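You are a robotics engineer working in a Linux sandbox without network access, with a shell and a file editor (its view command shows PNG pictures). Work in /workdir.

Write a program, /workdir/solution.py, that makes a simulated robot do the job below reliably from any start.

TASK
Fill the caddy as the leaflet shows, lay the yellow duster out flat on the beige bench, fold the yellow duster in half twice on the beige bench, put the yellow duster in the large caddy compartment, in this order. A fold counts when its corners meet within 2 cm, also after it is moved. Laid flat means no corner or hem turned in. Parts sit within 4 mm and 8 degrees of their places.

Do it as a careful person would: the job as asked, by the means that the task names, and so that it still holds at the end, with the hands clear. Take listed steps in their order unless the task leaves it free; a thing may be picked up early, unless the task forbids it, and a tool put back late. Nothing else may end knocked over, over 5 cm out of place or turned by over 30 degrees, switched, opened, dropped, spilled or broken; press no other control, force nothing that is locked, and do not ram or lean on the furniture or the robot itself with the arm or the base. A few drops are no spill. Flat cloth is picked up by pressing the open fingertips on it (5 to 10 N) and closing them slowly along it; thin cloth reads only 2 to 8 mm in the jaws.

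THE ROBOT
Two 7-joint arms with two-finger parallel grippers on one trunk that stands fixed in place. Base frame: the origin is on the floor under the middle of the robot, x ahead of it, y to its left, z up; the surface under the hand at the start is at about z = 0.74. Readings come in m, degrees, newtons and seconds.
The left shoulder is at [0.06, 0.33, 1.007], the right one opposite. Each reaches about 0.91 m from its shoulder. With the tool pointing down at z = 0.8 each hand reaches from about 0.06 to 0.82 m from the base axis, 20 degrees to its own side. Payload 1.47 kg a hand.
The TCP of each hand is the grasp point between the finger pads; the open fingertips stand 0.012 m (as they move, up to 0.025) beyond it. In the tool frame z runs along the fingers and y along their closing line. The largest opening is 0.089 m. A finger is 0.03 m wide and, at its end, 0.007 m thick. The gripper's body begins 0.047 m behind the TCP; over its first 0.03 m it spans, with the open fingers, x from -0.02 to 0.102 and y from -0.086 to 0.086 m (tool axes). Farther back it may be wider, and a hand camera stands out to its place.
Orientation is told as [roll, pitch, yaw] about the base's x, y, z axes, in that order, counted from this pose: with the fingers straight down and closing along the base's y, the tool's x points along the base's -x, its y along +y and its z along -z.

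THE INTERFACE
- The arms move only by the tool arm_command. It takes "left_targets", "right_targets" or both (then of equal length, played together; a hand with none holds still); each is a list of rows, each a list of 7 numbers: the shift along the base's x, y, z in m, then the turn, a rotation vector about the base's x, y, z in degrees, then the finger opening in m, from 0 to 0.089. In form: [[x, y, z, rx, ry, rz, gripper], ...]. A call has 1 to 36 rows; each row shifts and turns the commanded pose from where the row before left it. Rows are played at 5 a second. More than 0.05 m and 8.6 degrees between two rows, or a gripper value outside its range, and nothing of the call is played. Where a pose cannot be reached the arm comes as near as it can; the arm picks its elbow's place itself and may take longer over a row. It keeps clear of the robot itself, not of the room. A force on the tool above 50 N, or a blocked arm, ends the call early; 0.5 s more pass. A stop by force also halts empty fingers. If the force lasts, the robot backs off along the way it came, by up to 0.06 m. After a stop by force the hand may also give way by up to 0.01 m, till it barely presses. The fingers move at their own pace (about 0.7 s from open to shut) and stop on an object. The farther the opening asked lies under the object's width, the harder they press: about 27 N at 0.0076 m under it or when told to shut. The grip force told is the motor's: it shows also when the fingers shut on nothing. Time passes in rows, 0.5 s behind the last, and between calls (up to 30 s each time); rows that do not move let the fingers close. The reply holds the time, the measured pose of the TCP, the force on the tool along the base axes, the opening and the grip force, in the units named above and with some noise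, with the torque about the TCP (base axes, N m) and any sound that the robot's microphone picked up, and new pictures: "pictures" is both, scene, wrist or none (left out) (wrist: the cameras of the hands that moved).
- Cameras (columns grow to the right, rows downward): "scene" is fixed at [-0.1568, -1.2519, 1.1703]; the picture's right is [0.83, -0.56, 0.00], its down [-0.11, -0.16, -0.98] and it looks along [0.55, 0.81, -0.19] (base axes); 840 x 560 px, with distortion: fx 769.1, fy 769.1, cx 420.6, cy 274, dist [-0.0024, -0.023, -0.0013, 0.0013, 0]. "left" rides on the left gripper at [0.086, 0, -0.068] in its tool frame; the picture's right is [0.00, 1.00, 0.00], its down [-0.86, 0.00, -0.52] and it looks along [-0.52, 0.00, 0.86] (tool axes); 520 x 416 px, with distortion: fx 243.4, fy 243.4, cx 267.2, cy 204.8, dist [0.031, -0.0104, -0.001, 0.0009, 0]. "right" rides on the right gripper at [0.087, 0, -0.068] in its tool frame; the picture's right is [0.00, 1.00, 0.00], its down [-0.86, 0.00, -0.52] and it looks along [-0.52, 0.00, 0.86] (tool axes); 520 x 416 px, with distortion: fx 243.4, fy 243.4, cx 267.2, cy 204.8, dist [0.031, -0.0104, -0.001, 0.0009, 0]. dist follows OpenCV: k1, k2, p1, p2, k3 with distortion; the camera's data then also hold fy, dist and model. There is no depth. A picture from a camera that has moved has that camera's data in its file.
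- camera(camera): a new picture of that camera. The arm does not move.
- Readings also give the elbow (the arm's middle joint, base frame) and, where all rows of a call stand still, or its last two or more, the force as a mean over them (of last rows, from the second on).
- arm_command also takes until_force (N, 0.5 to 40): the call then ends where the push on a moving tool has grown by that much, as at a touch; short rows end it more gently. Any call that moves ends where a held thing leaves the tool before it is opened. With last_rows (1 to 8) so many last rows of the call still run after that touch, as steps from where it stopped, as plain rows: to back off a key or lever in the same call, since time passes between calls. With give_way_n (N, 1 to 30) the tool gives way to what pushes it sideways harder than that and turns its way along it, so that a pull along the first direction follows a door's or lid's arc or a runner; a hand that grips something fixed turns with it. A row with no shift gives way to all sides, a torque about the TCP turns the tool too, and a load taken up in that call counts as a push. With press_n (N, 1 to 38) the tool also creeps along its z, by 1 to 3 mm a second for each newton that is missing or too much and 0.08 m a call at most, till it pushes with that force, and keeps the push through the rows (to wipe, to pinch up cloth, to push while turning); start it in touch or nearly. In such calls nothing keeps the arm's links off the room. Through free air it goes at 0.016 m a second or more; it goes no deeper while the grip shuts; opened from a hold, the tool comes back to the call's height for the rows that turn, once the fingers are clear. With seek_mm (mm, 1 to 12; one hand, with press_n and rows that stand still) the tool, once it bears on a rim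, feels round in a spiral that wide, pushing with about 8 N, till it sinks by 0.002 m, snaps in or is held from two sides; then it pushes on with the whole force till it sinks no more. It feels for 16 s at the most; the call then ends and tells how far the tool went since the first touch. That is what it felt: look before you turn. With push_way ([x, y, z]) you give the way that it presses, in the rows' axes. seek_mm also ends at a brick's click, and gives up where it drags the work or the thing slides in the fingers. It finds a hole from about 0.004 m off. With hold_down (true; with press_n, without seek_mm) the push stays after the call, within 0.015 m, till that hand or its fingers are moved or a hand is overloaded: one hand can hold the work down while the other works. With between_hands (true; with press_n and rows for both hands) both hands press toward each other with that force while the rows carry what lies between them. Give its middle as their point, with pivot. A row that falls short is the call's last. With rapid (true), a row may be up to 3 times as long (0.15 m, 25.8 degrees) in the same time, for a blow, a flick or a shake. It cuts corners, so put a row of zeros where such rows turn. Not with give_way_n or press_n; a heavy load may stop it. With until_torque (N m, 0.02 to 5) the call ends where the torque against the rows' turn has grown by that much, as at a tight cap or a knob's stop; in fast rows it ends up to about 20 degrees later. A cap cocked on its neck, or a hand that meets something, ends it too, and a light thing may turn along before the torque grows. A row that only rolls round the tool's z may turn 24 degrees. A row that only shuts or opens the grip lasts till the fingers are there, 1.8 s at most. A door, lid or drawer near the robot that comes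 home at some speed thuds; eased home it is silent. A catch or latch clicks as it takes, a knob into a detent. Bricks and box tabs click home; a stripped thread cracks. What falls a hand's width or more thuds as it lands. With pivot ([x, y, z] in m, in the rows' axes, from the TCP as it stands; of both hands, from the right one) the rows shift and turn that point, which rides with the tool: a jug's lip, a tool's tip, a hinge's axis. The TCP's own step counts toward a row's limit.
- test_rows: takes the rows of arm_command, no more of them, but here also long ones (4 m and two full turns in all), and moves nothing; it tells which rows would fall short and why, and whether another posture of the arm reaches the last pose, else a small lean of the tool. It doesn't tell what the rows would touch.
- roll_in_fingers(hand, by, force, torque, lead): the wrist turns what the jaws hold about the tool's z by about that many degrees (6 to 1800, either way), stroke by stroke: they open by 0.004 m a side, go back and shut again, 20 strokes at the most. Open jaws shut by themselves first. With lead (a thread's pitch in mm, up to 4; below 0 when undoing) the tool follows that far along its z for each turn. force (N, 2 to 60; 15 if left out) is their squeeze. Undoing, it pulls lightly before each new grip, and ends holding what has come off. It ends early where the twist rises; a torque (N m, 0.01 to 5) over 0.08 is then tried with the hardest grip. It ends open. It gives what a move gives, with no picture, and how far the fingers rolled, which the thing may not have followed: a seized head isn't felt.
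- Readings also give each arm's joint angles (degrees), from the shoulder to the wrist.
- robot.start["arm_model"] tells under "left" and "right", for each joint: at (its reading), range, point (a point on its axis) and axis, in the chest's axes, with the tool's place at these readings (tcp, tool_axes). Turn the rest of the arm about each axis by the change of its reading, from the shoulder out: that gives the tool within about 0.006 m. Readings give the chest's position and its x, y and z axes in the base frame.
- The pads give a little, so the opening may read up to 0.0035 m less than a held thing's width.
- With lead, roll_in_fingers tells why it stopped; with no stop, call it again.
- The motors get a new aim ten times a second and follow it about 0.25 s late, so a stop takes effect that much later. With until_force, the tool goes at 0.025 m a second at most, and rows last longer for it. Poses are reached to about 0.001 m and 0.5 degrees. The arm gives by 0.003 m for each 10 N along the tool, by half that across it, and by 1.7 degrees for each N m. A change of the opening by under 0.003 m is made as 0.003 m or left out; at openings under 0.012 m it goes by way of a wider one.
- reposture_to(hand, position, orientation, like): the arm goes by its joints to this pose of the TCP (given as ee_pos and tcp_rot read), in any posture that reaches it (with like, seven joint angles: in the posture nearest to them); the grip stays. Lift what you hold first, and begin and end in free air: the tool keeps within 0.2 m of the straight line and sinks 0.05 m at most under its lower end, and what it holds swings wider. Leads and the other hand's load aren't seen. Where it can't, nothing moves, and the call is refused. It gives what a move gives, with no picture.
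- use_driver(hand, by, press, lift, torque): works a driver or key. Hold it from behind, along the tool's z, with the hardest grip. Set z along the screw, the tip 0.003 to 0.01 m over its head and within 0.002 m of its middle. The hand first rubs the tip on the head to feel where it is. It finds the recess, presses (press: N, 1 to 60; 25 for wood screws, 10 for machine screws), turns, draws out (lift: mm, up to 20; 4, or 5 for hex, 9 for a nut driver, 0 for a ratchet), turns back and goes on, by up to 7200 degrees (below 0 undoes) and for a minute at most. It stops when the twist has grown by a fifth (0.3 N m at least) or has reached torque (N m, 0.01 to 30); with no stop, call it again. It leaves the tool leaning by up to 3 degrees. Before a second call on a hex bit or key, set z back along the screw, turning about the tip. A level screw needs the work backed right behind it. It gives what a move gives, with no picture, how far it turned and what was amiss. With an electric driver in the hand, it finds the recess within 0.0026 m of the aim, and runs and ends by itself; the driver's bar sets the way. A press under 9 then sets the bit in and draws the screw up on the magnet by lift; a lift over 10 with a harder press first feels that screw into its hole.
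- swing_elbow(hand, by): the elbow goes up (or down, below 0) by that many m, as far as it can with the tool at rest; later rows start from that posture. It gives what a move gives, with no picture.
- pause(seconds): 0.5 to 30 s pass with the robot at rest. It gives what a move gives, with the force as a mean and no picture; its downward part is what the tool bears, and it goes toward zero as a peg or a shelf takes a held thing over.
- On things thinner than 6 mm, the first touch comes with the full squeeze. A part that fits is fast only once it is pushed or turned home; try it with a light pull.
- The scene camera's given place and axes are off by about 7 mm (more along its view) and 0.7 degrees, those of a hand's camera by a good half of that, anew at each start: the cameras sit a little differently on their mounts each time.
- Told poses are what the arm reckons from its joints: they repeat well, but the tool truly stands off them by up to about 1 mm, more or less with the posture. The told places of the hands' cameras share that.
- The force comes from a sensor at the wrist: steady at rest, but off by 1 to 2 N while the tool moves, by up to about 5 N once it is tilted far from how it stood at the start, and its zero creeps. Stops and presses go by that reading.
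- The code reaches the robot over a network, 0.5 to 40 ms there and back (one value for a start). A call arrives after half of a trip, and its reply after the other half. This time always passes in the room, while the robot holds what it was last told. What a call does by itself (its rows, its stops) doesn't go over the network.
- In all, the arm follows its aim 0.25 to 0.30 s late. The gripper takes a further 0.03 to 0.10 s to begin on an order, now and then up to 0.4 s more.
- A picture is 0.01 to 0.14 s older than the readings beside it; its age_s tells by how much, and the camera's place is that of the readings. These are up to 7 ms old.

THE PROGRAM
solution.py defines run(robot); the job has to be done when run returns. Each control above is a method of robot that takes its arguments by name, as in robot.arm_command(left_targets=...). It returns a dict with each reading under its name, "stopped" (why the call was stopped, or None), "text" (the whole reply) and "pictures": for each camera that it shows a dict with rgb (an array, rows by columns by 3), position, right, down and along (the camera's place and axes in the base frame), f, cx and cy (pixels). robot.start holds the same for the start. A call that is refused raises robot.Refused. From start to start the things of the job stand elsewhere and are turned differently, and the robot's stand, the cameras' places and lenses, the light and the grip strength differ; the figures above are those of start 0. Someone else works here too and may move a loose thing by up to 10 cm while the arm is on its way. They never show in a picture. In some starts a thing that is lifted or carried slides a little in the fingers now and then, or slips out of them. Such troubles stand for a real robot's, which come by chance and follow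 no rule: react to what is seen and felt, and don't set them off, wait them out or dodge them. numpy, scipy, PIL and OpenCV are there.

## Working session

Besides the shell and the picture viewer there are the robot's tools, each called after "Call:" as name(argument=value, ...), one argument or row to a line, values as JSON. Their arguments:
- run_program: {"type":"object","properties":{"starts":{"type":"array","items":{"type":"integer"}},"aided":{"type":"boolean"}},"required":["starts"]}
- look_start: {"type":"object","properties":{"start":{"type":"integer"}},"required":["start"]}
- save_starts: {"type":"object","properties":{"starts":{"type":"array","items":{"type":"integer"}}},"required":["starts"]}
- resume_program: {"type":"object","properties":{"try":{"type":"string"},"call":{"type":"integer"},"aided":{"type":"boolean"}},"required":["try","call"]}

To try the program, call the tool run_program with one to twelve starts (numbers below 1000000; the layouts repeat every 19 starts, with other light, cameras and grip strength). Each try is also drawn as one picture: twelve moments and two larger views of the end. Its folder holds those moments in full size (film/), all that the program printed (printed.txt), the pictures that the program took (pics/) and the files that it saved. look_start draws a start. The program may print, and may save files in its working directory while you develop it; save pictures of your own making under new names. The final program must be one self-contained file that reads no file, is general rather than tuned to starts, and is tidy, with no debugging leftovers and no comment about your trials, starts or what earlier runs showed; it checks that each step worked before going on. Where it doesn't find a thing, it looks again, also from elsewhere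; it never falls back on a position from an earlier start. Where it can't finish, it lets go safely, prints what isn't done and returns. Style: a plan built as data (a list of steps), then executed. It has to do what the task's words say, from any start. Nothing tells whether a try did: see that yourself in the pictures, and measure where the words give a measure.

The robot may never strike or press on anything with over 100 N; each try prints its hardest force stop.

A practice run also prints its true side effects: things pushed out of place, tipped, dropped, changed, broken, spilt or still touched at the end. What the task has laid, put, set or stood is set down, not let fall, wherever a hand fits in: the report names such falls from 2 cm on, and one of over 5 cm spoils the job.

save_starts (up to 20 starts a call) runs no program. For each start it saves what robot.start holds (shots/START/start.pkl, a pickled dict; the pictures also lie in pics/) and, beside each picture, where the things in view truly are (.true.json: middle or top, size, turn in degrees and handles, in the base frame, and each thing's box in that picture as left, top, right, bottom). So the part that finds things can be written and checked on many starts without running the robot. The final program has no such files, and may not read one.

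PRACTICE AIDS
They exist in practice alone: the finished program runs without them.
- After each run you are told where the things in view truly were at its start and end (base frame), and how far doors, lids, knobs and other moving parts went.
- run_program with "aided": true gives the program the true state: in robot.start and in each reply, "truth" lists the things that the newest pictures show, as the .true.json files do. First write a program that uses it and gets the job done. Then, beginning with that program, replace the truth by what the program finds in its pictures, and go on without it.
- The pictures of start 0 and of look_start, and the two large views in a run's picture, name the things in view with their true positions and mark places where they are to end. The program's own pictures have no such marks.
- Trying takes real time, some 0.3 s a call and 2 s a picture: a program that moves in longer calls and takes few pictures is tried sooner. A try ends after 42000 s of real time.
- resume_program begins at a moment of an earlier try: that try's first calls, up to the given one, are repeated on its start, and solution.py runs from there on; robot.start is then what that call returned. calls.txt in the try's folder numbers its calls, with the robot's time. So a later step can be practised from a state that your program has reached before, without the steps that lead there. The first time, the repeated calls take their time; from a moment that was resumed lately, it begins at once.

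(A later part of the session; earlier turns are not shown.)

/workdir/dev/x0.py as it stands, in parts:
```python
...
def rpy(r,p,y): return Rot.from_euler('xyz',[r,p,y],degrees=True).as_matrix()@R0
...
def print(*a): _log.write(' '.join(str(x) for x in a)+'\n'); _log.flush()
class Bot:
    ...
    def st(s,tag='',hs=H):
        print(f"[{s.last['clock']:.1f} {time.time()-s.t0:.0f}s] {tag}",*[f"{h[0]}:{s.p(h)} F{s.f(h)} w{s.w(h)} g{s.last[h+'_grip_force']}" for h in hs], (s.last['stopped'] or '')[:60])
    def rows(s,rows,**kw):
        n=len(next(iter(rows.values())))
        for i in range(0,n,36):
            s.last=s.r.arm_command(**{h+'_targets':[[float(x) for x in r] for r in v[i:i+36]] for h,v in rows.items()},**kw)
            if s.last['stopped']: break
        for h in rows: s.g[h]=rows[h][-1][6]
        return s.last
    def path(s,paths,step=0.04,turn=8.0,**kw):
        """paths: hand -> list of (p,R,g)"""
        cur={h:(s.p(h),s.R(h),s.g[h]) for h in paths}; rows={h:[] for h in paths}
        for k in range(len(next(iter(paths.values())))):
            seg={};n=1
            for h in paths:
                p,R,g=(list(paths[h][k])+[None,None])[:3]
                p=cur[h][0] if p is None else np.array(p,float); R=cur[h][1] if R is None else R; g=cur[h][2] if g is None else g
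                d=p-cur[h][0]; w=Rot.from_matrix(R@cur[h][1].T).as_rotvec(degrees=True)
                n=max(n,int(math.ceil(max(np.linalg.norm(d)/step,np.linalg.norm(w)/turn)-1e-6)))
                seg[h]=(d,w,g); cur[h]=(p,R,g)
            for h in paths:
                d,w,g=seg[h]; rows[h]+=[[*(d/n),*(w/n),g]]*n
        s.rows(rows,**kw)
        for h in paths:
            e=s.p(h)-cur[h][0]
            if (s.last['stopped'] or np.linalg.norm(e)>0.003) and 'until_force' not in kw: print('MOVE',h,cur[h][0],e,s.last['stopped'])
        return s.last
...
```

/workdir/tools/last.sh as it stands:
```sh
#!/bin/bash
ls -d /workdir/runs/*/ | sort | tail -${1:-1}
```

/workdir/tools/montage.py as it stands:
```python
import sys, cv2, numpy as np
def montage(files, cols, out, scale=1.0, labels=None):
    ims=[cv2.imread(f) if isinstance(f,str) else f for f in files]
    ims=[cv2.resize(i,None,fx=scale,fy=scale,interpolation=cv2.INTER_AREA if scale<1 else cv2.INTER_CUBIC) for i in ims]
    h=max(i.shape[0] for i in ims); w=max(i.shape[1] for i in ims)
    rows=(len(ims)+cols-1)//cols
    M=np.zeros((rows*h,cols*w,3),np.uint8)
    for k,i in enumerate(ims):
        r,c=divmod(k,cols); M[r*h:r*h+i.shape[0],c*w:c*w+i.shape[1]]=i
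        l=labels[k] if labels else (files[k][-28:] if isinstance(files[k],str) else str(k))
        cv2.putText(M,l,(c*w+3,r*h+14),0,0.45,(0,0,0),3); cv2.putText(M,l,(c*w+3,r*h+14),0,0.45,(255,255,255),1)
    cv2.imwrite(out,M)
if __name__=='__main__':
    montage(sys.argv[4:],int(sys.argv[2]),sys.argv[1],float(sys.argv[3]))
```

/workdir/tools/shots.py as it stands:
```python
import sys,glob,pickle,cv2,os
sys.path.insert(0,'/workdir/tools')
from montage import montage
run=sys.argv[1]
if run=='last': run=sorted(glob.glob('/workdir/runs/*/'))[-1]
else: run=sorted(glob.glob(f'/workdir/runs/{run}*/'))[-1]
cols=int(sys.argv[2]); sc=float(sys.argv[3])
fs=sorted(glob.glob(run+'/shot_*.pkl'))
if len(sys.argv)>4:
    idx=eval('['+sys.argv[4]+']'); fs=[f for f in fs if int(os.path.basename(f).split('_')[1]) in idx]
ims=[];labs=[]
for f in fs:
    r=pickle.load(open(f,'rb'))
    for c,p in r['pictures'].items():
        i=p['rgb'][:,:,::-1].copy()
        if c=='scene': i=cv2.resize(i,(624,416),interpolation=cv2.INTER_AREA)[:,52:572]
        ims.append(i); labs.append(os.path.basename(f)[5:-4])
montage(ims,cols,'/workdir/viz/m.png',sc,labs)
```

View /workdir/viz/m.png

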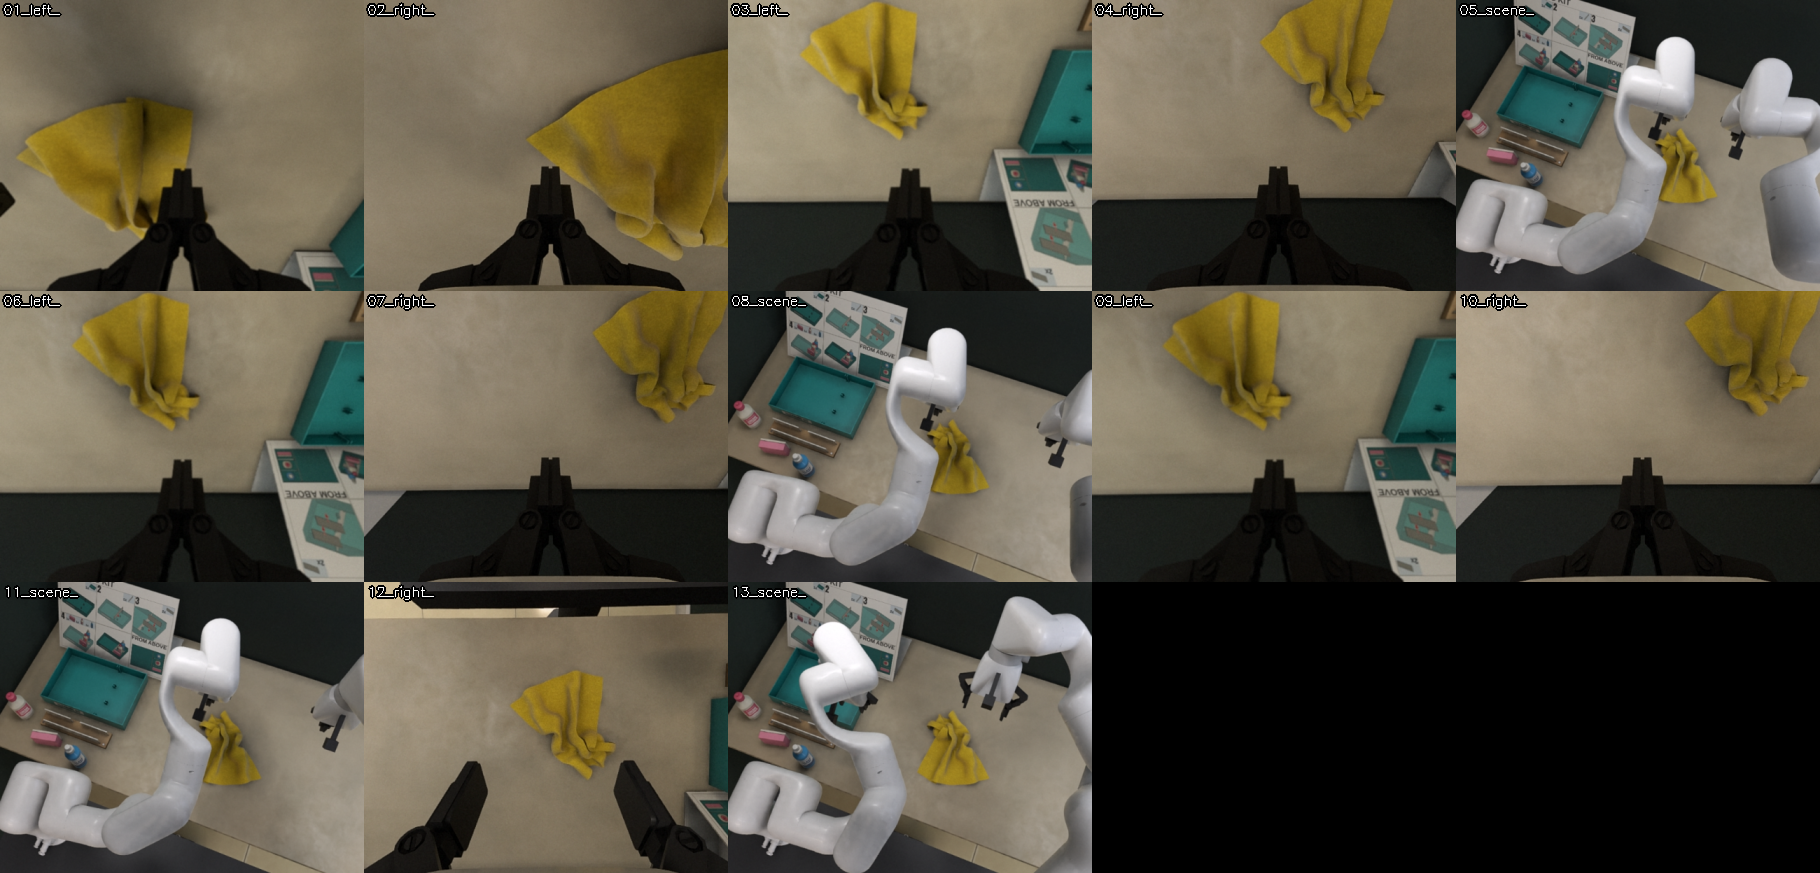

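```bash
cd /workdir; python3 - <<'E'
s=open('dev/x0.py').read()
s=s.replace("print('MOVE',h,cur[h][0],e,s.last['stopped'])","print('MOVE',h,cur[h][0],e,s.last['stopped'],s.extra(),s.last[h+'_joint angles'])")
s=s.replace("    def rows(s","""    def extra(s,r=None):
        r=r or s.last
        return [l for l in r['text'].split('\\n') if not l.startswith(('clock','left_','right_','chest'))]
    def rows(s""")
open('dev/x0.py','w').write(s)
E
cat > dev/e.py <<'E'
def run(robot):
    b=Bot(robot)
    def test(**tg):
        rows={}
        for h,(p,R) in tg.items():
            rows[h+'_targets']=[[*map(float,np.array(p)-b.p(h)),*map(float,Rot.from_matrix(R@b.R(h).T).as_rotvec(degrees=True)),0.05]]
        t=time.time(); r=robot.test_rows(**rows); print('TEST',{h:v[0] for h,v in tg.items()},list(r.keys()),r['text'],round(time.time()-t,2))
    b.path({'left':[([0.40,0.25,1.05],rpy(0,0,0))],'right':[([0.45,-0.22,1.0],rpy(0,0,0))]})
    b.path({'left':[([0.40,0.04,1.0],rpy(0,0,0))]})
    print(b.last['text'])
    test(left=([0.38,-0.03,0.79],rpy(0,0,0)),right=([0.425,-0.185,0.79],rpy(0,0,0)))
    test(left=([0.38,-0.03,0.79],rpy(0,0,0)),right=([0.425,-0.35,0.79],rpy(0,0,0)))
    test(left=([0.55,0,1.1],rpy(0,0,0)),right=([0.55,-0.3,1.1],rpy(0,0,0)))
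    test(left=([0.75,0,0.77],rpy(0,0,0)),right=([0.75,-0.3,0.77],rpy(0,0,0)))
    b.path({'left':[([0.38,-0.03,0.79],rpy(0,0,0),0.05)],'right':[([0.425,-0.185,0.79],rpy(0,0,0),0.05)]}); b.st()
    b.path({'left':[([0.55,0.0,1.10],)],'right':[([0.55,-0.3,1.10],)]},step=0.02); b.st('lift')
    print(b.last['text'])
E
cat dev/x0.py dev/e.py > solution.py
```

```text
(no output)
```

Call:
run_program(
  starts=[1],
)

```text
start 1: the program ran to its end; ended at 9 s after 8 calls; force stops 0; side effects: none; picture: runs/006_start1/film.png
truly, at the start (base frame, m): caddy middle [0.52, 0.41, 0.765], turned -90.0 degrees; long divider middle [0.344, 0.41, 0.765], turned -90.0 degrees; short divider middle [0.379, 0.476, 0.765], turned -90.0 degrees; short divider middle [0.379, 0.344, 0.765], turned -90.0 degrees; glass spray bottle middle [0.267, 0.348, 0.816], turned -33.0 degrees; cream cleaner bottle middle [0.355, 0.6, 0.811], turned -24.0 degrees; pink sponge middle [0.293, 0.475, 0.77], turned -78.0 degrees; yellow duster middle [0.482, -0.068, 0.754], its own corners [[0.515, 0.018, 0.741], [0.594, -0.031, 0.745], [0.425, -0.22, 0.741], [0.361, 0.004, 0.741]], 40% lying open; beige bench top [0.53, -0.28, 0.74], turned -90.0 degrees; large caddy compartment top [0.52, 0.464, 0.743], turned -90.0 degrees; leaflet middle [0.734, 0.41, 0.873], turned -90.0 degrees
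truly, at the end (base frame, m): caddy middle [0.52, 0.41, 0.765], turned -90.0 degrees; long divider middle [0.344, 0.41, 0.765], turned -90.0 degrees; short divider middle [0.379, 0.476, 0.765], turned -90.0 degrees; short divider middle [0.379, 0.344, 0.765], turned -90.0 degrees; glass spray bottle middle [0.267, 0.348, 0.816], turned -33.0 degrees; cream cleaner bottle middle [0.355, 0.6, 0.811], turned -24.0 degrees; pink sponge middle [0.293, 0.475, 0.77], turned -78.0 degrees; yellow duster middle [0.482, -0.068, 0.754], its own corners [[0.515, 0.018, 0.741], [0.594, -0.031, 0.745], [0.425, -0.22, 0.741], [0.361, 0.004, 0.741]], 40% lying open; beige bench top [0.53, -0.28, 0.74], turned -90.0 degrees; large caddy compartment top [0.52, 0.464, 0.743], turned -90.0 degrees
```

```bash
cd /workdir; cat $(tools/last.sh)/log.txt | grep -v -E '^(left|right)_(torque|wrist|grip)|^chest' | cut -c1-700
```

```text
clock: 3.9
left_ee_pos: [0.401, 0.0398, 0.9992]
left_tcp_rot: [0.1, 0.0, 0.1]
left_joint angles: [-64.7, -66.6, 66.7, 111.9, 59.0, 100.9, 175.6]
left_elbow: [-0.0079, 0.074, 1.142]
right_ee_pos: [0.4496, -0.2197, 0.9996]
right_tcp_rot: [0.0, 0.0, 0.1]
right_joint angles: [29.1, -13.9, -12.2, 125.8, -3.1, 67.8, -161.6]
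right_elbow: [0.0469, -0.35, 1.3039]
left joints allow a turn about the tool's z of: [360.0, 0.0]
TEST {'left': [0.38, -0.03, 0.79], 'right': [0.425, -0.185, 0.79]} ['stopped', 'text', 'left hand would fall short', 'pictures'] left hand would fall short: row 1 (row 1: joint 7 at its end (1 is at the shoulder); short by 0.066 m and 1.0 degrees; another posture of the arm reaches the last pose) 0.13
TEST {'left': [0.38, -0.03, 0.79], 'right': [0.425, -0.35, 0.79]} ['stopped', 'text', 'left hand would fall short', 'pictures'] left hand would fall short: row 1 (row 1: joint 7 at its end (1 is at the shoulder); short by 0.066 m and 1.0 degrees; another posture of the arm reaches the last pose) 0.13
TEST {'left': [0.55, 0, 1.1], 'right': [0.55, -0.3, 1.1]} ['stopped', 'text', 'left hand would fall short', 'pictures'] left hand would fall short: row 1 (row 1: joint 7 at its end (1 is at the shoulder); short by 0.057 m and 0.0 degrees; another posture of the arm reaches the last pose) 0.12
TEST {'left': [0.75, 0, 0.77], 'right': [0.75, -0.3, 0.77]} ['stopped', 'text', 'left hand would fall short', 'pictures'] left hand would fall short: row 1 (row 1: joint 7 at its end (1 is at the shoulder); short by 0.164 m and 1.0 degrees; no clear posture reaches the last pose from here; it does with the tool turned by [0.0, -30.0, 0.0] degrees about the base axes) 0.17
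MOVE left [ 0.38 -0.03  0.79] [0.0045 0.0216 0.0572] None ['left hand out of reach, approached as far as the arm can: row 5 (row 5: joint 7 at its end (1 is at the shoulder); short by 0.024 m and 1.0 degrees)', "left joints allow a turn about the tool's z of: [350.0, 0.0]", "right joints allow a turn about the tool's z of: [330.0, -10.0]"] [-64.1, -94.6, 74.6, 119.5, 86.4, 106.0, 175.5]
MOVE right [ 0.425 -0.185  0.79 ] [ 0.004  -0.0062  0.0355] None ['left hand out of reach, approached as far as the arm can: row 5 (row 5: joint 7 at its end (1 is at the shoulder); short by 0.024 m and 1.0 degrees)', "left joints allow a turn about the tool's z of: [350.0, 0.0]", "right joints allow a turn about the tool's z of: [330.0, -10.0]"] [31.3, -0.2, -10.6, 143.4, -0.1, 36.8, -159.3]
[6.3 4s]  l:[ 0.3845 -0.0084  0.8472] F[-0.1  0.   0.1] w0.05 g0.2 r:[ 0.429  -0.1912  0.8255] F[-0.1  0.3  0.2] w0.05 g0.0 
MOVE left [0.55 0.   1.1 ] [-0.0431 -0.0018 -0.0643] None ['left hand out of reach, approached as far as the arm can: row 13 (row 13: joint 7 at its end (1 is at the shoulder); short by 0.021 m and 1.0 degrees)', "left joints allow a turn about the tool's z of: [350.0, 0.0]", "right joints allow a turn about the tool's z of: [340.0, 0.0]"] [-99.4, -80.6, 56.3, 79.5, 85.7, 124.7, 175.5]
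MOVE right [ 0.55 -0.3   1.1 ] [-0.022   0.0204 -0.0514] None ['left hand out of reach, approached as far as the arm can: row 13 (row 13: joint 7 at its end (1 is at the shoulder); short by 0.021 m and 1.0 degrees)', "left joints allow a turn about the tool's z of: [350.0, 0.0]", "right joints allow a turn about the tool's z of: [340.0, 0.0]"] [24.1, -1.8, -17.6, 105.4, -0.5, 76.3, -173.4]
[9.5 6s] lift l:[ 0.5069 -0.0018  1.0357] F[-0.1  0.2 -0.2] w0.05 g0.1 r:[ 0.528  -0.2796  1.0486] F[-0.1  0.2  0.3] w0.05 g0.0 
clock: 9.5
left_ee_pos: [0.5069, -0.0018, 1.0357]
left_tcp_rot: [0.1, 0.1, -1.5]
left_joint angles: [-99.4, -80.6, 56.3, 79.5, 85.7, 124.7, 175.5]
left_elbow: [0.1489, 0.0571, 1.083]
left hand out of reach, approached as far as the arm can: row 13 (row 13: joint 7 at its end (1 is at the shoulder); short by 0.021 m and 1.0 degrees)
right_ee_pos: [0.528, -0.2796, 1.0486]
right_tcp_rot: [0.0, 0.0, 0.0]
right_joint angles: [24.1, -1.8, -17.6, 105.4, -0.5, 76.3, -173.4]
right_elbow: [0.1038, -0.3283, 1.301]
left joints allow a turn about the tool's z of: [350.0, 0.0]
right joints allow a turn about the tool's z of: [340.0, 0.0]
```

```bash
cd /workdir; python3 - <<'E'
import pickle,numpy as np
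np.set_printoptions(precision=4,suppress=True,linewidth=160)
for s in range(19):
    d=pickle.load(open(f'shots/{s}/start.pkl','rb'))
    P=d['pictures']
    def rel(h):
        return (P[h]['position']-np.array(d[h+'_ee_pos']))
    print(s,[int(x) for x in d['left_joint angles']],[int(x) for x in d['right_joint angles']],P['left']['f'],P['right']['f'],P['left']['cx'],P['left']['cy'],rel('left'),P['left']['along'][0],P['left']['dist'][:2])
m=d['arm_model']['right']; p=np.array(m['point']); print(p, np.linalg.norm(np.diff(np.vstack([p,m['tcp']]),axis=0),axis=1))
E
```

```text
0 [75, -20, -52, 119, -16, 74, -150] [56, -10, -26, 111, -4, 78, -148] 243.4 243.4 267.2 204.8 [-0.0865 -0.0013  0.0664] 0.517 [ 0.031  -0.0104]
1 [-51, -18, 24, 131, 8, 65, 148] [44, 4, 4, 96, 0, 79, -130] 243.4 243.4 267.2 204.8 [-0.0867 -0.0011  0.066 ] 0.5187 [ 0.031  -0.0104]
2 [-42, -17, 14, 114, 4, 83, 150] [29, 9, 11, 94, -1, 76, -138] 243.4 243.4 267.2 204.8 [-0.0866 -0.001   0.0665] 0.5168 [ 0.031  -0.0104]
3 [-59, -15, 31, 110, 8, 83, 149] [43, 3, 4, 96, 0, 79, -131] 243.4 243.4 267.2 204.8 [-0.0867 -0.0009  0.0662] 0.5164 [ 0.031  -0.0104]
4 [-85, -15, 64, 117, 14, 70, 153] [29, 2, 5, 110, 0, 67, -145] 243.4 243.4 267.2 204.8 [-0.087  -0.0012  0.0661] 0.5174 [ 0.031  -0.0104]
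5 [-64, -17, 40, 117, 11, 76, 152] [25, -1, 5, 116, 0, 65, -148] 243.4 243.4 267.2 204.8 [-0.0868 -0.0008  0.0663] 0.5167 [ 0.031  -0.0104]
6 [63, -33, -49, 116, -24, 86, -159] [29, 0, 3, 111, 0, 68, -146] 243.4 243.4 267.2 204.8 [-0.0867 -0.0008  0.0662] 0.5172 [ 0.031  -0.0104]
7 [-88, -20, 58, 107, 17, 83, 147] [-7, 16, 38, 94, -10, 73, -146] 243.4 243.4 267.2 204.8 [-0.0865 -0.001   0.0661] 0.5186 [ 0.031  -0.0104]
8 [-25, -12, 10, 123, 2, 69, 163] [24, 6, 14, 104, -1, 68, -141] 243.4 243.4 267.2 204.8 [-0.0864 -0.0011  0.0664] 0.5126 [ 0.031  -0.0104]
9 [-60, -25, 46, 129, 19, 69, 156] [36, -8, 4, 110, 0, 78, -139] 243.4 243.4 267.2 204.8 [-0.0866 -0.0012  0.0664] 0.5172 [ 0.031  -0.0104]
10 [47, -26, -36, 124, -15, 77, -163] [29, 8, 11, 96, -1, 75, -139] 243.4 243.4 267.2 204.8 [-0.0867 -0.001   0.066 ] 0.5167 [ 0.031  -0.0104]
11 [-65, -14, 42, 107, 9, 83, 156] [30, 9, 11, 92, -2, 78, -138] 243.4 243.4 267.2 204.8 [-0.0865 -0.0009  0.0662] 0.5164 [ 0.031  -0.0104]
12 [66, -39, -37, 123, -22, 90, -143] [27, -2, 4, 114, 0, 67, -148] 243.4 243.4 267.2 204.8 [-0.0865 -0.001   0.0662] 0.5166 [ 0.031  -0.0104]
13 [-73, -22, 44, 121, 16, 75, 144] [33, 12, 9, 88, -2, 80, -136] 243.4 243.4 267.2 204.8 [-0.0867 -0.0014  0.0661] 0.5164 [ 0.031  -0.0104]
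14 [-42, -15, 19, 119, 5, 75, 155] [37, 13, 5, 92, -1, 74, -136] 243.4 243.4 267.2 204.8 [-0.0866 -0.001   0.0662] 0.5174 [ 0.031  -0.0104]
15 [-41, -23, 18, 120, 7, 82, 154] [33, 11, 9, 88, -1, 80, -137] 243.4 243.4 267.2 204.8 [-0.0867 -0.0009  0.0662] 0.5168 [ 0.031  -0.0104]
16 [-58, -20, 27, 115, 9, 82, 146] [40, 15, 4, 85, -1, 79, -135] 243.4 243.4 267.2 204.8 [-0.0866 -0.0011  0.0662] 0.5162 [ 0.031  -0.0104]
17 [-41, -14, 20, 124, 5, 68, 156] [30, 10, 11, 85, -2, 84, -138] 243.4 243.4 267.2 204.8 [-0.0859 -0.0013  0.0649] 0.5157 [ 0.031  -0.0104]
18 [-24, -12, 7, 119, 1, 72, 162] [28, 4, 9, 100, 0, 75, -142] 243.4 243.4 267.2 204.8 [-0.0867 -0.0011  0.0662] 0.518 [ 0.031  -0.0104]
[[ 0.06   -0.33    0.    ]
 [ 0.06   -0.33    0.    ]
 [ 0.0806 -0.3189  0.2921]
 [ 0.1222 -0.2872  0.2879]
 [ 0.4014 -0.0745  0.2753]
 [ 0.4014 -0.0745  0.2753]
 [ 0.4617 -0.0283  0.1783]] [0.     0.293  0.0525 0.3512 0.     0.1232 0.1498]
```

```bash
cd /workdir; cat > dev/x0.py <<'E'
import math, time, pickle, os
import numpy as np, cv2
from scipy.spatial.transform import Rotation as Rot
np.set_printoptions(precision=4,suppress=True,linewidth=160)
R0=np.diag([-1.,1.,-1.])
H=('left','right')
SH={'left':np.array([0.06,0.33]),'right':np.array([0.06,-0.33])}
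_log=open('log.txt','w')
def print(*a): _log.write(' '.join(str(x) for x in a)+'\n'); _log.flush()
def rpy(r,p,y): return Rot.from_euler('xyz',[r,p,y],degrees=True).as_matrix()@R0
def tip(g): return 0.012+math.sqrt(0.055**2-(0.035465-(0.089-g)/2)**2)-0.042039
def V(*a): return np.array(a,float)
def compose(yaw,lean=(0,0)):
    return Rot.from_rotvec([lean[0],lean[1],0],degrees=True).as_matrix()@Rot.from_euler('z',yaw,degrees=True).as_matrix()@R0
def split(R):
    z=-R[:,2]; ax=np.cross([0,0,1],z); n=np.linalg.norm(ax)
    lean=ax/n*math.degrees(math.atan2(n,z[2])) if n>1e-9 else np.zeros(3)
    M=Rot.from_rotvec(lean,degrees=True).as_matrix().T@R@R0
    return math.degrees(math.atan2(M[1,0],M[0,0])),lean[:2]
def az(h,p): return math.degrees(math.atan2(p[1]-SH[h][1],p[0]-SH[h][0]))
class Bot:
    def __init__(s,robot):
        s.r=robot; s.last=robot.start; s.n=0; s.t0=time.time()
        s.g={h:0.089 for h in H}
        if 'left_ee_pos' not in s.last: s.last=robot.pause(seconds=0.5)
        for h in H:
            w=s.last[h+'_grip_width']; s.g[h]=0.0 if w<0.012 else min(w,0.089)
    def p(s,h): return np.array(s.last[h+'_ee_pos'])
    def R(s,h): return rpy(*s.last[h+'_tcp_rot'])
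    def f(s,h): return np.array(s.last[h+'_wrist_force'])
    def w(s,h): return s.last[h+'_grip_width']
    def j(s,h): return s.last[h+'_joint angles']
    def st(s,tag='',hs=H):
        print(f"[{s.last['clock']:.1f} {time.time()-s.t0:.0f}s] {tag}",*[f"{h[0]}:{s.p(h)} F{s.f(h)} w{s.w(h)} g{s.last[h+'_grip_force']}" for h in hs], (s.last['stopped'] or '')[:60])
    def extra(s,r=None):
        r=r or s.last
        return [l for l in r['text'].split('\n') if not l.startswith(('clock','left_','right_','chest')) and 'joints allow' not in l]
    def rows(s,rows,**kw):
        n=len(next(iter(rows.values())))
        for i in range(0,n,36):
            s.last=s.r.arm_command(**{h+'_targets':[[float(x) for x in r] for r in v[i:i+36]] for h,v in rows.items()},**kw)
            if s.last['stopped']: break
        for h in rows: s.g[h]=rows[h][-1][6]
        return s.last
    def path(s,paths,step=0.04,turn=8.0,**kw):
        cur={};rows={h:[] for h in paths}
        for h in paths:
            yaw,lean=split(s.R(h)); j7=s.j(h)[6]
            guess=az(h,s.p(h))+(180+j7 if h=='left' else 180-j7)
            cur[h]=(s.p(h),yaw+360*round((guess-yaw)/360),lean,s.g[h])
        for k in range(len(next(iter(paths.values())))):
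            seg={};n=1
            for h in paths:
                p,R,g=(list(paths[h][k])+[None,None])[:3]
                p0,y0,l0,g0=cur[h]
                p=p0 if p is None else np.array(p,float); g=g0 if g is None else g
                if R is None: y,l=y0,l0
                else:
                    y,l=split(R); y=az(h,p)+(y-az(h,p))%360
                n=max(n,int(math.ceil(max(np.linalg.norm(p-p0)/step,math.hypot(y-y0,np.linalg.norm(l-l0))/turn*1.0)-1e-6)))
                seg[h]=(cur[h],(p,y,l,g)); cur[h]=(p,y,l,g)
            for h in paths:
                (p0,y0,l0,g0),(p,y,l,g)=seg[h]
                Rs=[compose(y0+(y-y0)*i/n,l0+(l-l0)*i/n) for i in range(n+1)]
                rows[h]+=[[*((p-p0)/n),*Rot.from_matrix(Rs[i+1]@Rs[i].T).as_rotvec(degrees=True),g] for i in range(n)]
        s.rows(rows,**kw)
        for h in paths:
            e=s.p(h)-cur[h][0]
            if (s.last['stopped'] or np.linalg.norm(e)>0.003) and 'until_force' not in kw: print('MOVE',h,cur[h][0],e,s.last['stopped'],s.extra(),s.j(h))
        return s.last
    def go(s,h,p=None,R=None,g=None,**kw): return s.path({h:[(p,R,g)]},**kw)
    def rel(s,h,d,g=None,**kw): return s.go(h,s.p(h)+np.array(d),None,g,**kw)
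    def shot(s,c,tag=''):
        r=s.r.camera(camera=c); s.n+=1
        pickle.dump(r,open(f'shot_{s.n:02d}_{c}_{tag}.pkl','wb'))
        for t in r.get('truth',[]):
            if t['name']=='yellow duster':
                if getattr(s,'cloth',{}).get('own_corners')!=t['own_corners']: print('  shot',s.n,c,tag,'open',t['lies_open'],'top',t['top_z'],t['own_corners'])
                s.cloth=t
        return r
    def pinch(s,hs,force=7):
        s.path({h:[(V(*s.p(h)[:2],0.7445+tip(s.g[h])),)] for h in hs})
        s.rows({h:[[0,0,0,0,0,0,s.g[h]]]*3+[[0,0,0,0,0,0,0]]*3 for h in hs},press_n=force); s.st('pinch',hs)
def thing(r,name): return [t for t in r['truth'] if t['name']==name]
def D(yaw,pitch=0,roll=0): return rpy(roll,pitch,yaw)
E
cat > dev/e.py <<'E'
def run(robot):
    b=Bot(robot)
    C=np.array(thing(robot.start,'yellow duster')[0]['own_corners'])
    b.path({'left':[([0.40,0.25,1.05],D(-90))],'right':[([0.45,-0.22,1.0],D(90))]})
    print(b.j('left'),b.j('right'))
    b.path({'left':[([0.40,0.04,1.0],)]})
    pr=C[2]+V(0.0,0.035,0); pl=C[3]+V(0.03,-0.022,0)
    b.path({'left':[([pl[0],pl[1],0.79],D(-90),0.05)],'right':[([pr[0],pr[1]-0.0,0.79],D(90),0.05)]}); b.st()
    print(b.j('left'),b.j('right'))
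    b.pinch(H)
    b.shot('left'); b.shot('right')
    b.path({h:[(b.p(h)+V(0,0,0.1),)] for h in H},step=0.02); b.st('lift')
    b.path({'left':[([0.55,0.0,1.10],)],'right':[([0.55,-0.18,1.10],)]},step=0.02); b.st('lift')
    b.shot('left'); b.shot('right'); b.shot('scene')
    for i in range(14):
        b.rel('right',[0,-0.008,0]); b.st('stretch',['right'])
        if b.f('right')[1]-b.f('left')[1]>2.0: break
    b.shot('left'); b.shot('right'); b.shot('scene')
    yl,yr=b.p('left')[1],b.p('right')[1]
    P=[(0.63,1.08),(0.60,1.0),(0.45,0.86),(0.36,0.79),(0.32,0.772)]
    b.path({'left':[([x,yl,z],) for x,z in P],'right':[([x,yr,z],) for x,z in P]},step=0.02); b.st('laid')
    print(b.j('left'),b.j('right'))
    b.shot('left'); b.shot('right'); b.shot('scene')
    b.path({h:[(None,None,0.05),(b.p(h)+V(0,0,0.05),None,0.05)] for h in H}); b.st('released')
    b.path({'left':[([0.40,0.2,1.05],)],'right':[([0.5,-0.12,1.05],D(90,28),0.089)]})
    b.shot('right'); b.shot('scene')
E
cat dev/x0.py dev/e.py > solution.py
```

```text
(no output)
```

Call:
run_program(
  starts=[1],
  aided=true,
)

```text
start 1: the program ran to its end; ended at 36 s after 31 calls; force stops 0; side effects: none; picture: runs/007_start1/film.png
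truly, at the start (base frame, m): caddy middle [0.52, 0.41, 0.765], turned -90.0 degrees; long divider middle [0.344, 0.41, 0.765], turned -90.0 degrees; short divider middle [0.379, 0.476, 0.765], turned -90.0 degrees; short divider middle [0.379, 0.344, 0.765], turned -90.0 degrees; glass spray bottle middle [0.267, 0.348, 0.816], turned -33.0 degrees; cream cleaner bottle middle [0.355, 0.6, 0.811], turned -24.0 degrees; pink sponge middle [0.293, 0.475, 0.77], turned -78.0 degrees; yellow duster middle [0.482, -0.068, 0.754], its own corners [[0.515, 0.018, 0.741], [0.594, -0.031, 0.745], [0.425, -0.22, 0.741], [0.361, 0.004, 0.741]], 40% lying open; beige bench top [0.53, -0.28, 0.74], turned -90.0 degrees; large caddy compartment top [0.52, 0.464, 0.743], turned -90.0 degrees; leaflet middle [0.734, 0.41, 0.873], turned -90.0 degrees
truly, at the end (base frame, m): caddy middle [0.52, 0.41, 0.765], turned -90.0 degrees; long divider middle [0.344, 0.41, 0.765], turned -90.0 degrees; short divider middle [0.379, 0.476, 0.765], turned -90.0 degrees; short divider middle [0.379, 0.344, 0.765], turned -90.0 degrees; glass spray bottle middle [0.267, 0.348, 0.816], turned -33.0 degrees; cream cleaner bottle middle [0.355, 0.6, 0.811], turned -24.0 degrees; pink sponge middle [0.293, 0.475, 0.77], turned -78.0 degrees; yellow duster middle [0.616, -0.16, 0.755], its own corners [[0.602, -0.014, 0.741], [0.623, -0.231, 0.741], [0.57, -0.309, 0.741], [0.557, -0.038, 0.744]], 27% lying open; beige bench top [0.53, -0.28, 0.74], turned -90.0 degrees; leaflet middle [0.734, 0.41, 0.873], turned -90.0 degrees
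```

```bash
cd /workdir; cat $(tools/last.sh)/log.txt | cut -c1-250; python3 tools/shots.py last 5 0.7 
```

```text
[-20.7, -28.8, 26.6, 127.2, 12.6, 79.6, 90.6] [15.2, -13.8, 0.2, 125.8, 0.4, 67.8, 105.4]
[11.2 6s]  l:[ 0.3907 -0.0179  0.7901] F[-0.2  0.2  0. ] w0.05 g0.0 r:[ 0.4244 -0.1847  0.7893] F[0.  0.1 0.1] w0.05 g0.0 
[-1.2, 27.2, 48.5, 124.6, -31.5, 41.0, 158.9] [17.0, 5.2, 4.7, 144.7, -1.4, 30.4, 112.9]
[18.6 31s] pinch l:[ 0.3914 -0.0192  0.766 ] F[-0.8 -0.1  7.6] w0.0036 g3.5 r:[ 0.4262 -0.1843  0.7664] F[-0.1  0.1  7.6] w0.0028 g21.2 
  shot 1 left  open 0.38 top 0.794 [[0.516, 0.025, 0.741], [0.595, -0.032, 0.745], [0.432, -0.226, 0.753], [0.374, 0.002, 0.741]]
MOVE left [ 0.3914 -0.0192  0.866 ] [-0.0009  0.001  -0.0033] None [] [-8.6, 17.0, 57.3, 123.3, -19.0, 48.5, 150.1]
MOVE right [ 0.4262 -0.1843  0.8664] [-0.0021 -0.0004 -0.0037] None [] [16.8, -5.6, 5.0, 141.9, 0.6, 43.8, 111.1]
[20.2 37s] lift l:[ 0.3905 -0.0182  0.8627] F[0.  0.1 0.3] w0.0032 g2.3 r:[ 0.4241 -0.1847  0.8627] F[0. 0. 0.] w0.0028 g21.0 
[23.8 49s] lift l:[0.5503 0.0011 1.0993] F[-0.2 -0.3 -0.2] w0.0032 g2.6 r:[ 0.5509 -0.1808  1.0994] F[0.  0.1 0. ] w0.0028 g20.7 
  shot 3 left  open 0.15 top 1.091 [[0.584, 0.029, 0.828], [0.571, -0.164, 0.839], [0.557, -0.222, 1.086], [0.544, 0.023, 1.056]]
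  shot 4 right  open 0.15 top 1.091 [[0.583, 0.029, 0.828], [0.572, -0.165, 0.839], [0.557, -0.222, 1.086], [0.544, 0.023, 1.056]]
  shot 5 scene  open 0.15 top 1.091 [[0.583, 0.029, 0.828], [0.573, -0.166, 0.839], [0.557, -0.222, 1.086], [0.545, 0.023, 1.056]]
[24.6 53s] stretch r:[ 0.551  -0.1888  1.1005] F[-0.4  0.3 -0.2] w0.0028 g20.6 
[25.4 55s] stretch r:[ 0.5506 -0.1967  1.1   ] F[-0.1  0.1  0.2] w0.0028 g20.9 
[26.1 58s] stretch r:[ 0.5508 -0.2042  1.0999] F[ 0.   0.4 -0.1] w0.0028 g20.9 
[26.8 60s] stretch r:[ 0.5506 -0.2125  1.0997] F[-0.5 -0.2 -0.1] w0.0028 g20.8 
[27.6 62s] stretch r:[ 0.5504 -0.2203  1.0995] F[-0.3  0.5 -0.1] w0.0028 g20.9 
[28.3 65s] stretch r:[ 0.5503 -0.2285  1.0993] F[ 0.   0.3 -0.2] w0.0028 g21.1 
[29.1 67s] stretch r:[ 0.5507 -0.2364  1.0998] F[0.1 1.3 0.1] w0.0028 g20.8 
[29.8 70s] stretch r:[ 0.5505 -0.2434  1.1005] F[0.  2.8 0. ] w0.0028 g20.9 
  shot 6 left  open 0.15 top 1.09 [[0.554, 0.014, 0.823], [0.564, -0.226, 0.84], [0.557, -0.285, 1.087], [0.531, 0.013, 1.068]]
  shot 7 right  open 0.15 top 1.09 [[0.555, 0.014, 0.823], [0.564, -0.225, 0.84], [0.557, -0.285, 1.087], [0.531, 0.013, 1.068]]
  shot 8 scene  open 0.15 top 1.09 [[0.556, 0.014, 0.824], [0.564, -0.224, 0.84], [0.557, -0.285, 1.087], [0.531, 0.013, 1.068]]
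MOVE left [ 0.32   -0.0005  0.772 ] [0.2861 0.0002 0.3135] None ['left hand out of reach, approached as far as the arm can: row 4 (row 4: the arm is stretched; short by 0.008 m and 0.0 degrees)'] [22.8, 51.2, 36.9, 23.8, -29.3, 108.5, 127.7]
MOVE right [ 0.32   -0.2434  0.772 ] [0.294  0.0004 0.3113] None ['left hand out of reach, approached as far as the arm can: row 4 (row 4: the arm is stretched; short by 0.008 m and 0.0 degrees)'] [9.3, 17.7, -0.5, 75.2, 0.3, 87.2, 98.5]
[31.3 76s] laid l:[ 0.6061 -0.0003  1.0855] F[-0.2 -2.7 -0.4] w0.0032 g2.5 r:[ 0.614  -0.243   1.0833] F[-0.2  2.8  0.4] w0.0028 g20.2 
[22.8, 51.2, 36.9, 23.8, -29.3, 108.5, 127.7] [9.3, 17.7, -0.5, 75.2, 0.3, 87.2, 98.5]
  shot 9 left  open 0.14 top 1.077 [[0.616, 0.018, 0.81], [0.627, -0.212, 0.822], [0.621, -0.284, 1.069], [0.588, 0.013, 1.055]]
  shot 10 right  open 0.14 top 1.076 [[0.614, 0.018, 0.81], [0.627, -0.211, 0.822], [0.621, -0.284, 1.069], [0.588, 0.013, 1.055]]
  shot 11 scene  open 0.14 top 1.076 [[0.612, 0.017, 0.81], [0.627, -0.211, 0.822], [0.621, -0.284, 1.069], [0.588, 0.013, 1.054]]
MOVE left [ 0.6061 -0.0003  1.1355] [ 0.      0.0012 -0.0482] None ['left hand out of reach, approached as far as the arm can: row 2 (row 2: the arm is stretched; short by 0.024 m and 0.0 degrees)'] [23.4, 51.7, 36.5, 22.3, -29.5, 109.2, 127.5]
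MOVE right [ 0.614  -0.243   1.1333] [ 0.0002 -0.0017 -0.0248] None ['left hand out of reach, approached as far as the arm can: row 2 (row 2: the arm is stretched; short by 0.024 m and 0.0 degrees)'] [9.4, 19.0, -0.7, 69.2, -0.1, 91.8, 98.7]
[32.8 81s] released l:[0.6061 0.0009 1.0873] F[-0.3 -0.2  0. ] w0.05 g0.1 r:[ 0.6142 -0.2447  1.1085] F[-0.3  0.3  0.3] w0.0496 g0.0 
  shot 12 right  open 0.27 top 0.792 [[0.602, -0.014, 0.741], [0.623, -0.231, 0.741], [0.57, -0.309, 0.741], [0.557, -0.038, 0.744]]
```

View /workdir/viz/m.png

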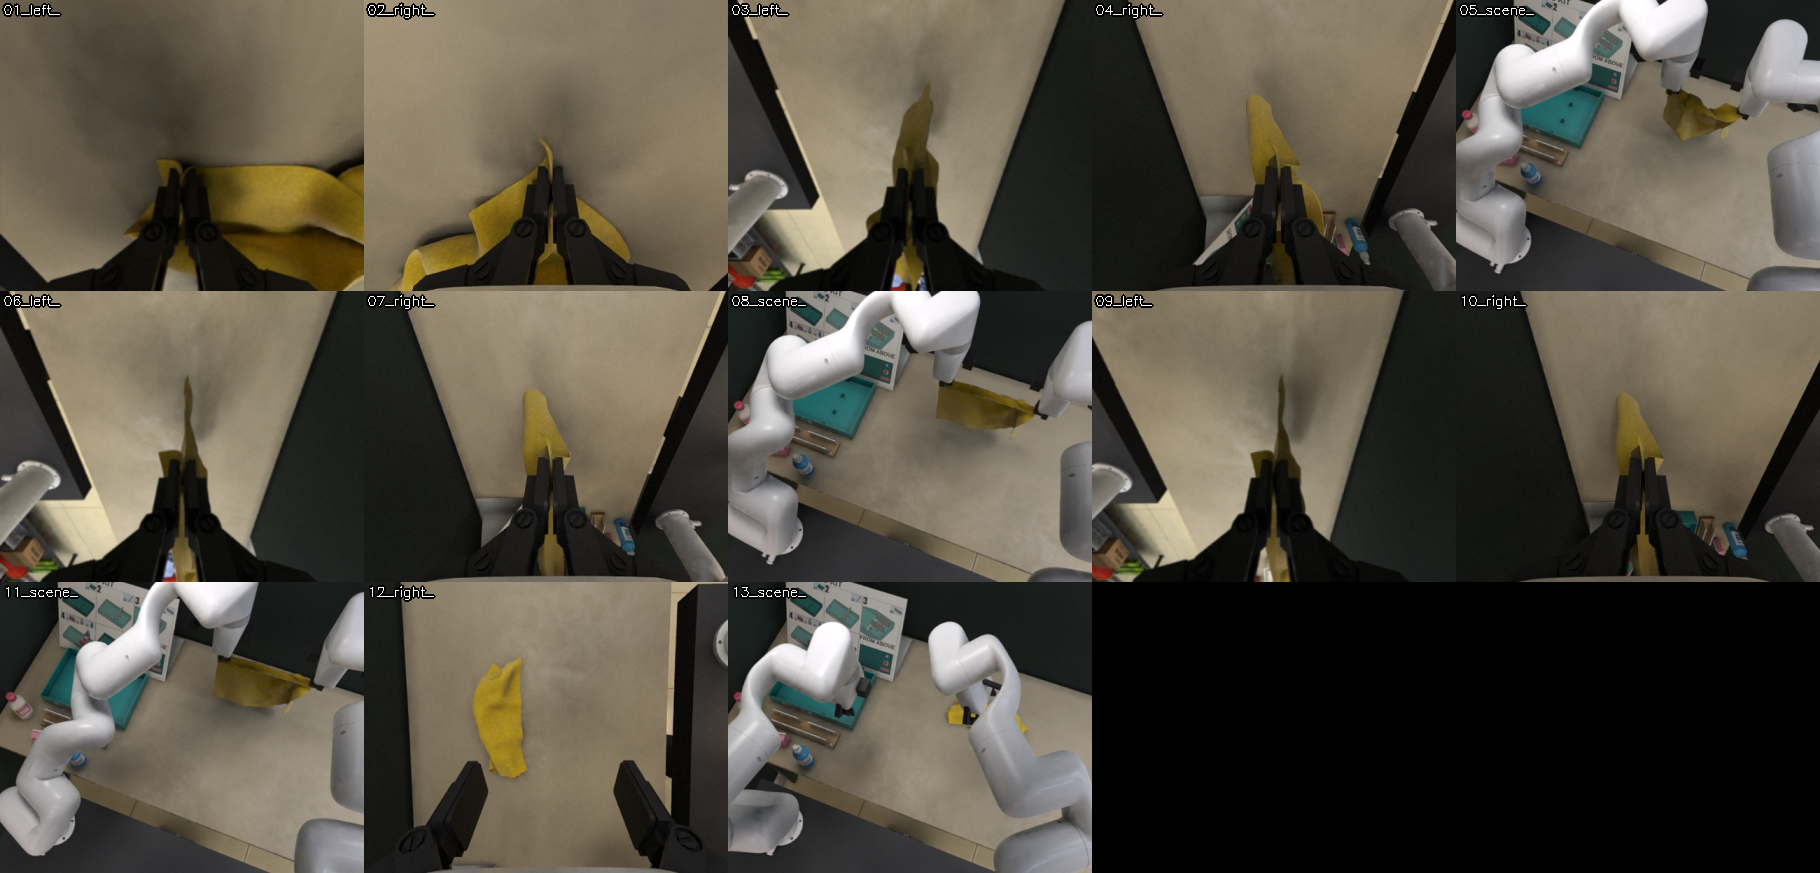

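```bash
cd /workdir; sed -n 16,26p runs/007_start1/calls.txt; cat > dev/e.py <<'E'
def run(robot):
    b=Bot(robot)
    b.rel('right',[0,0.005,0]); b.st()
    yl,yr=b.p('left')[1],b.p('right')[1]
    P=[(0.60,1.06,-20),(0.60,1.02,-20),(0.45,0.87,0),(0.36,0.80,0),(0.30,0.772,0)]
    b.path({'left':[([x,yl,z],D(-90) if a==0 else compose(-90,(0,a))) for x,z,a in P],'right':[([x,yr,z],compose(90,(0,a))) for x,z,a in P]},step=0.02); b.st('laid')
    print(b.j('left'),b.j('right'))
    b.shot('left'); b.shot('right'); b.shot('scene')
    b.path({h:[(None,None,0.05),(None,None,0.05),(None,None,0.05),(b.p(h)+V(0,0,0.05),None,0.05)] for h in H}); b.st('released')
    b.path({'left':[([0.40,0.2,1.05],)],'right':[([0.46,-0.12,1.0],D(90,28),0.089)]})
    b.shot('right'); b.shot('scene')
E
cat dev/x0.py dev/e.py > solution.py
```

```text
16 26.8 s arm_command
17 27.6 s arm_command
18 28.3 s arm_command
19 29.1 s arm_command
20 29.8 s arm_command
21 29.9 s camera
22 29.9 s camera
23 29.9 s camera
24 31.3 s arm_command
25 31.3 s camera
26 31.3 s camera
```

Call:
resume_program(
  try="007_start1",
  call=20,
  aided=true,
)

```text
start 1: the program ran to its end; ended at 42 s after 9 calls; force stops 0; side effects: none; picture: runs/008_start1/film.png
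truly, at the start (base frame, m): caddy middle [0.52, 0.41, 0.765], turned -90.0 degrees; long divider middle [0.344, 0.41, 0.765], turned -90.0 degrees; short divider middle [0.379, 0.476, 0.765], turned -90.0 degrees; short divider middle [0.379, 0.344, 0.765], turned -90.0 degrees; glass spray bottle middle [0.267, 0.348, 0.816], turned -33.0 degrees; cream cleaner bottle middle [0.355, 0.6, 0.811], turned -24.0 degrees; pink sponge middle [0.293, 0.475, 0.77], turned -78.0 degrees; yellow duster middle [0.482, -0.068, 0.754], its own corners [[0.515, 0.018, 0.741], [0.594, -0.031, 0.745], [0.425, -0.22, 0.741], [0.361, 0.004, 0.741]], 40% lying open; beige bench top [0.53, -0.28, 0.74], turned -90.0 degrees; large caddy compartment top [0.52, 0.464, 0.743], turned -90.0 degrees; leaflet middle [0.734, 0.41, 0.873], turned -90.0 degrees
truly, at the end (base frame, m): caddy middle [0.52, 0.41, 0.765], turned -90.0 degrees; long divider middle [0.344, 0.41, 0.765], turned -90.0 degrees; short divider middle [0.379, 0.476, 0.765], turned -90.0 degrees; short divider middle [0.379, 0.344, 0.765], turned -90.0 degrees; glass spray bottle middle [0.267, 0.348, 0.816], turned -33.0 degrees; cream cleaner bottle middle [0.355, 0.6, 0.811], turned -24.0 degrees; pink sponge middle [0.293, 0.475, 0.77], turned -78.0 degrees; yellow duster middle [0.403, -0.118, 0.744], its own corners [[0.551, 0.021, 0.741], [0.552, -0.201, 0.741], [0.296, -0.284, 0.743], [0.249, 0.004, 0.741]], 76% lying open; beige bench top [0.53, -0.28, 0.74], turned -90.0 degrees
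```

```bash
cd /workdir; cat $(tools/last.sh)/log.txt | cut -c1-250; python3 tools/shots.py last 3 1 
```

```text
[30.6 2s]  l:[0.5498 0.0005 1.0992] F[-0.1 -1.2  0. ] w0.0032 g2.2 r:[ 0.5512 -0.2397  1.0995] F[-0.1  1.4 -0.1] w0.0028 g20.6 
[36.5 22s] laid l:[0.3005 0.0003 0.7729] F[ 0.3 -1.3  0. ] w0.0032 g2.6 r:[ 0.3002 -0.2396  0.7727] F[0.2 1.  0.7] w0.0028 g20.5 
[-3.1, 18.7, 54.4, 140.4, -29.7, 32.3, 166.0] [15.8, -15.2, 6.0, 172.0, 4.0, 23.0, 108.2]
  shot 1 left  open 0.69 top 0.768 [[0.551, 0.021, 0.741], [0.549, -0.203, 0.741], [0.305, -0.281, 0.759], [0.283, 0.016, 0.741]]
[38.6 27s] released l:[0.3011 0.001  0.8227] F[0.1 0.4 0. ] w0.05 g0.1 r:[ 0.2998 -0.2395  0.8228] F[-0.4  0.1  0. ] w0.0496 g0.1 
  shot 4 right  open 0.76 top 0.772 [[0.551, 0.021, 0.741], [0.552, -0.201, 0.741], [0.296, -0.284, 0.743], [0.249, 0.004, 0.741]]
```

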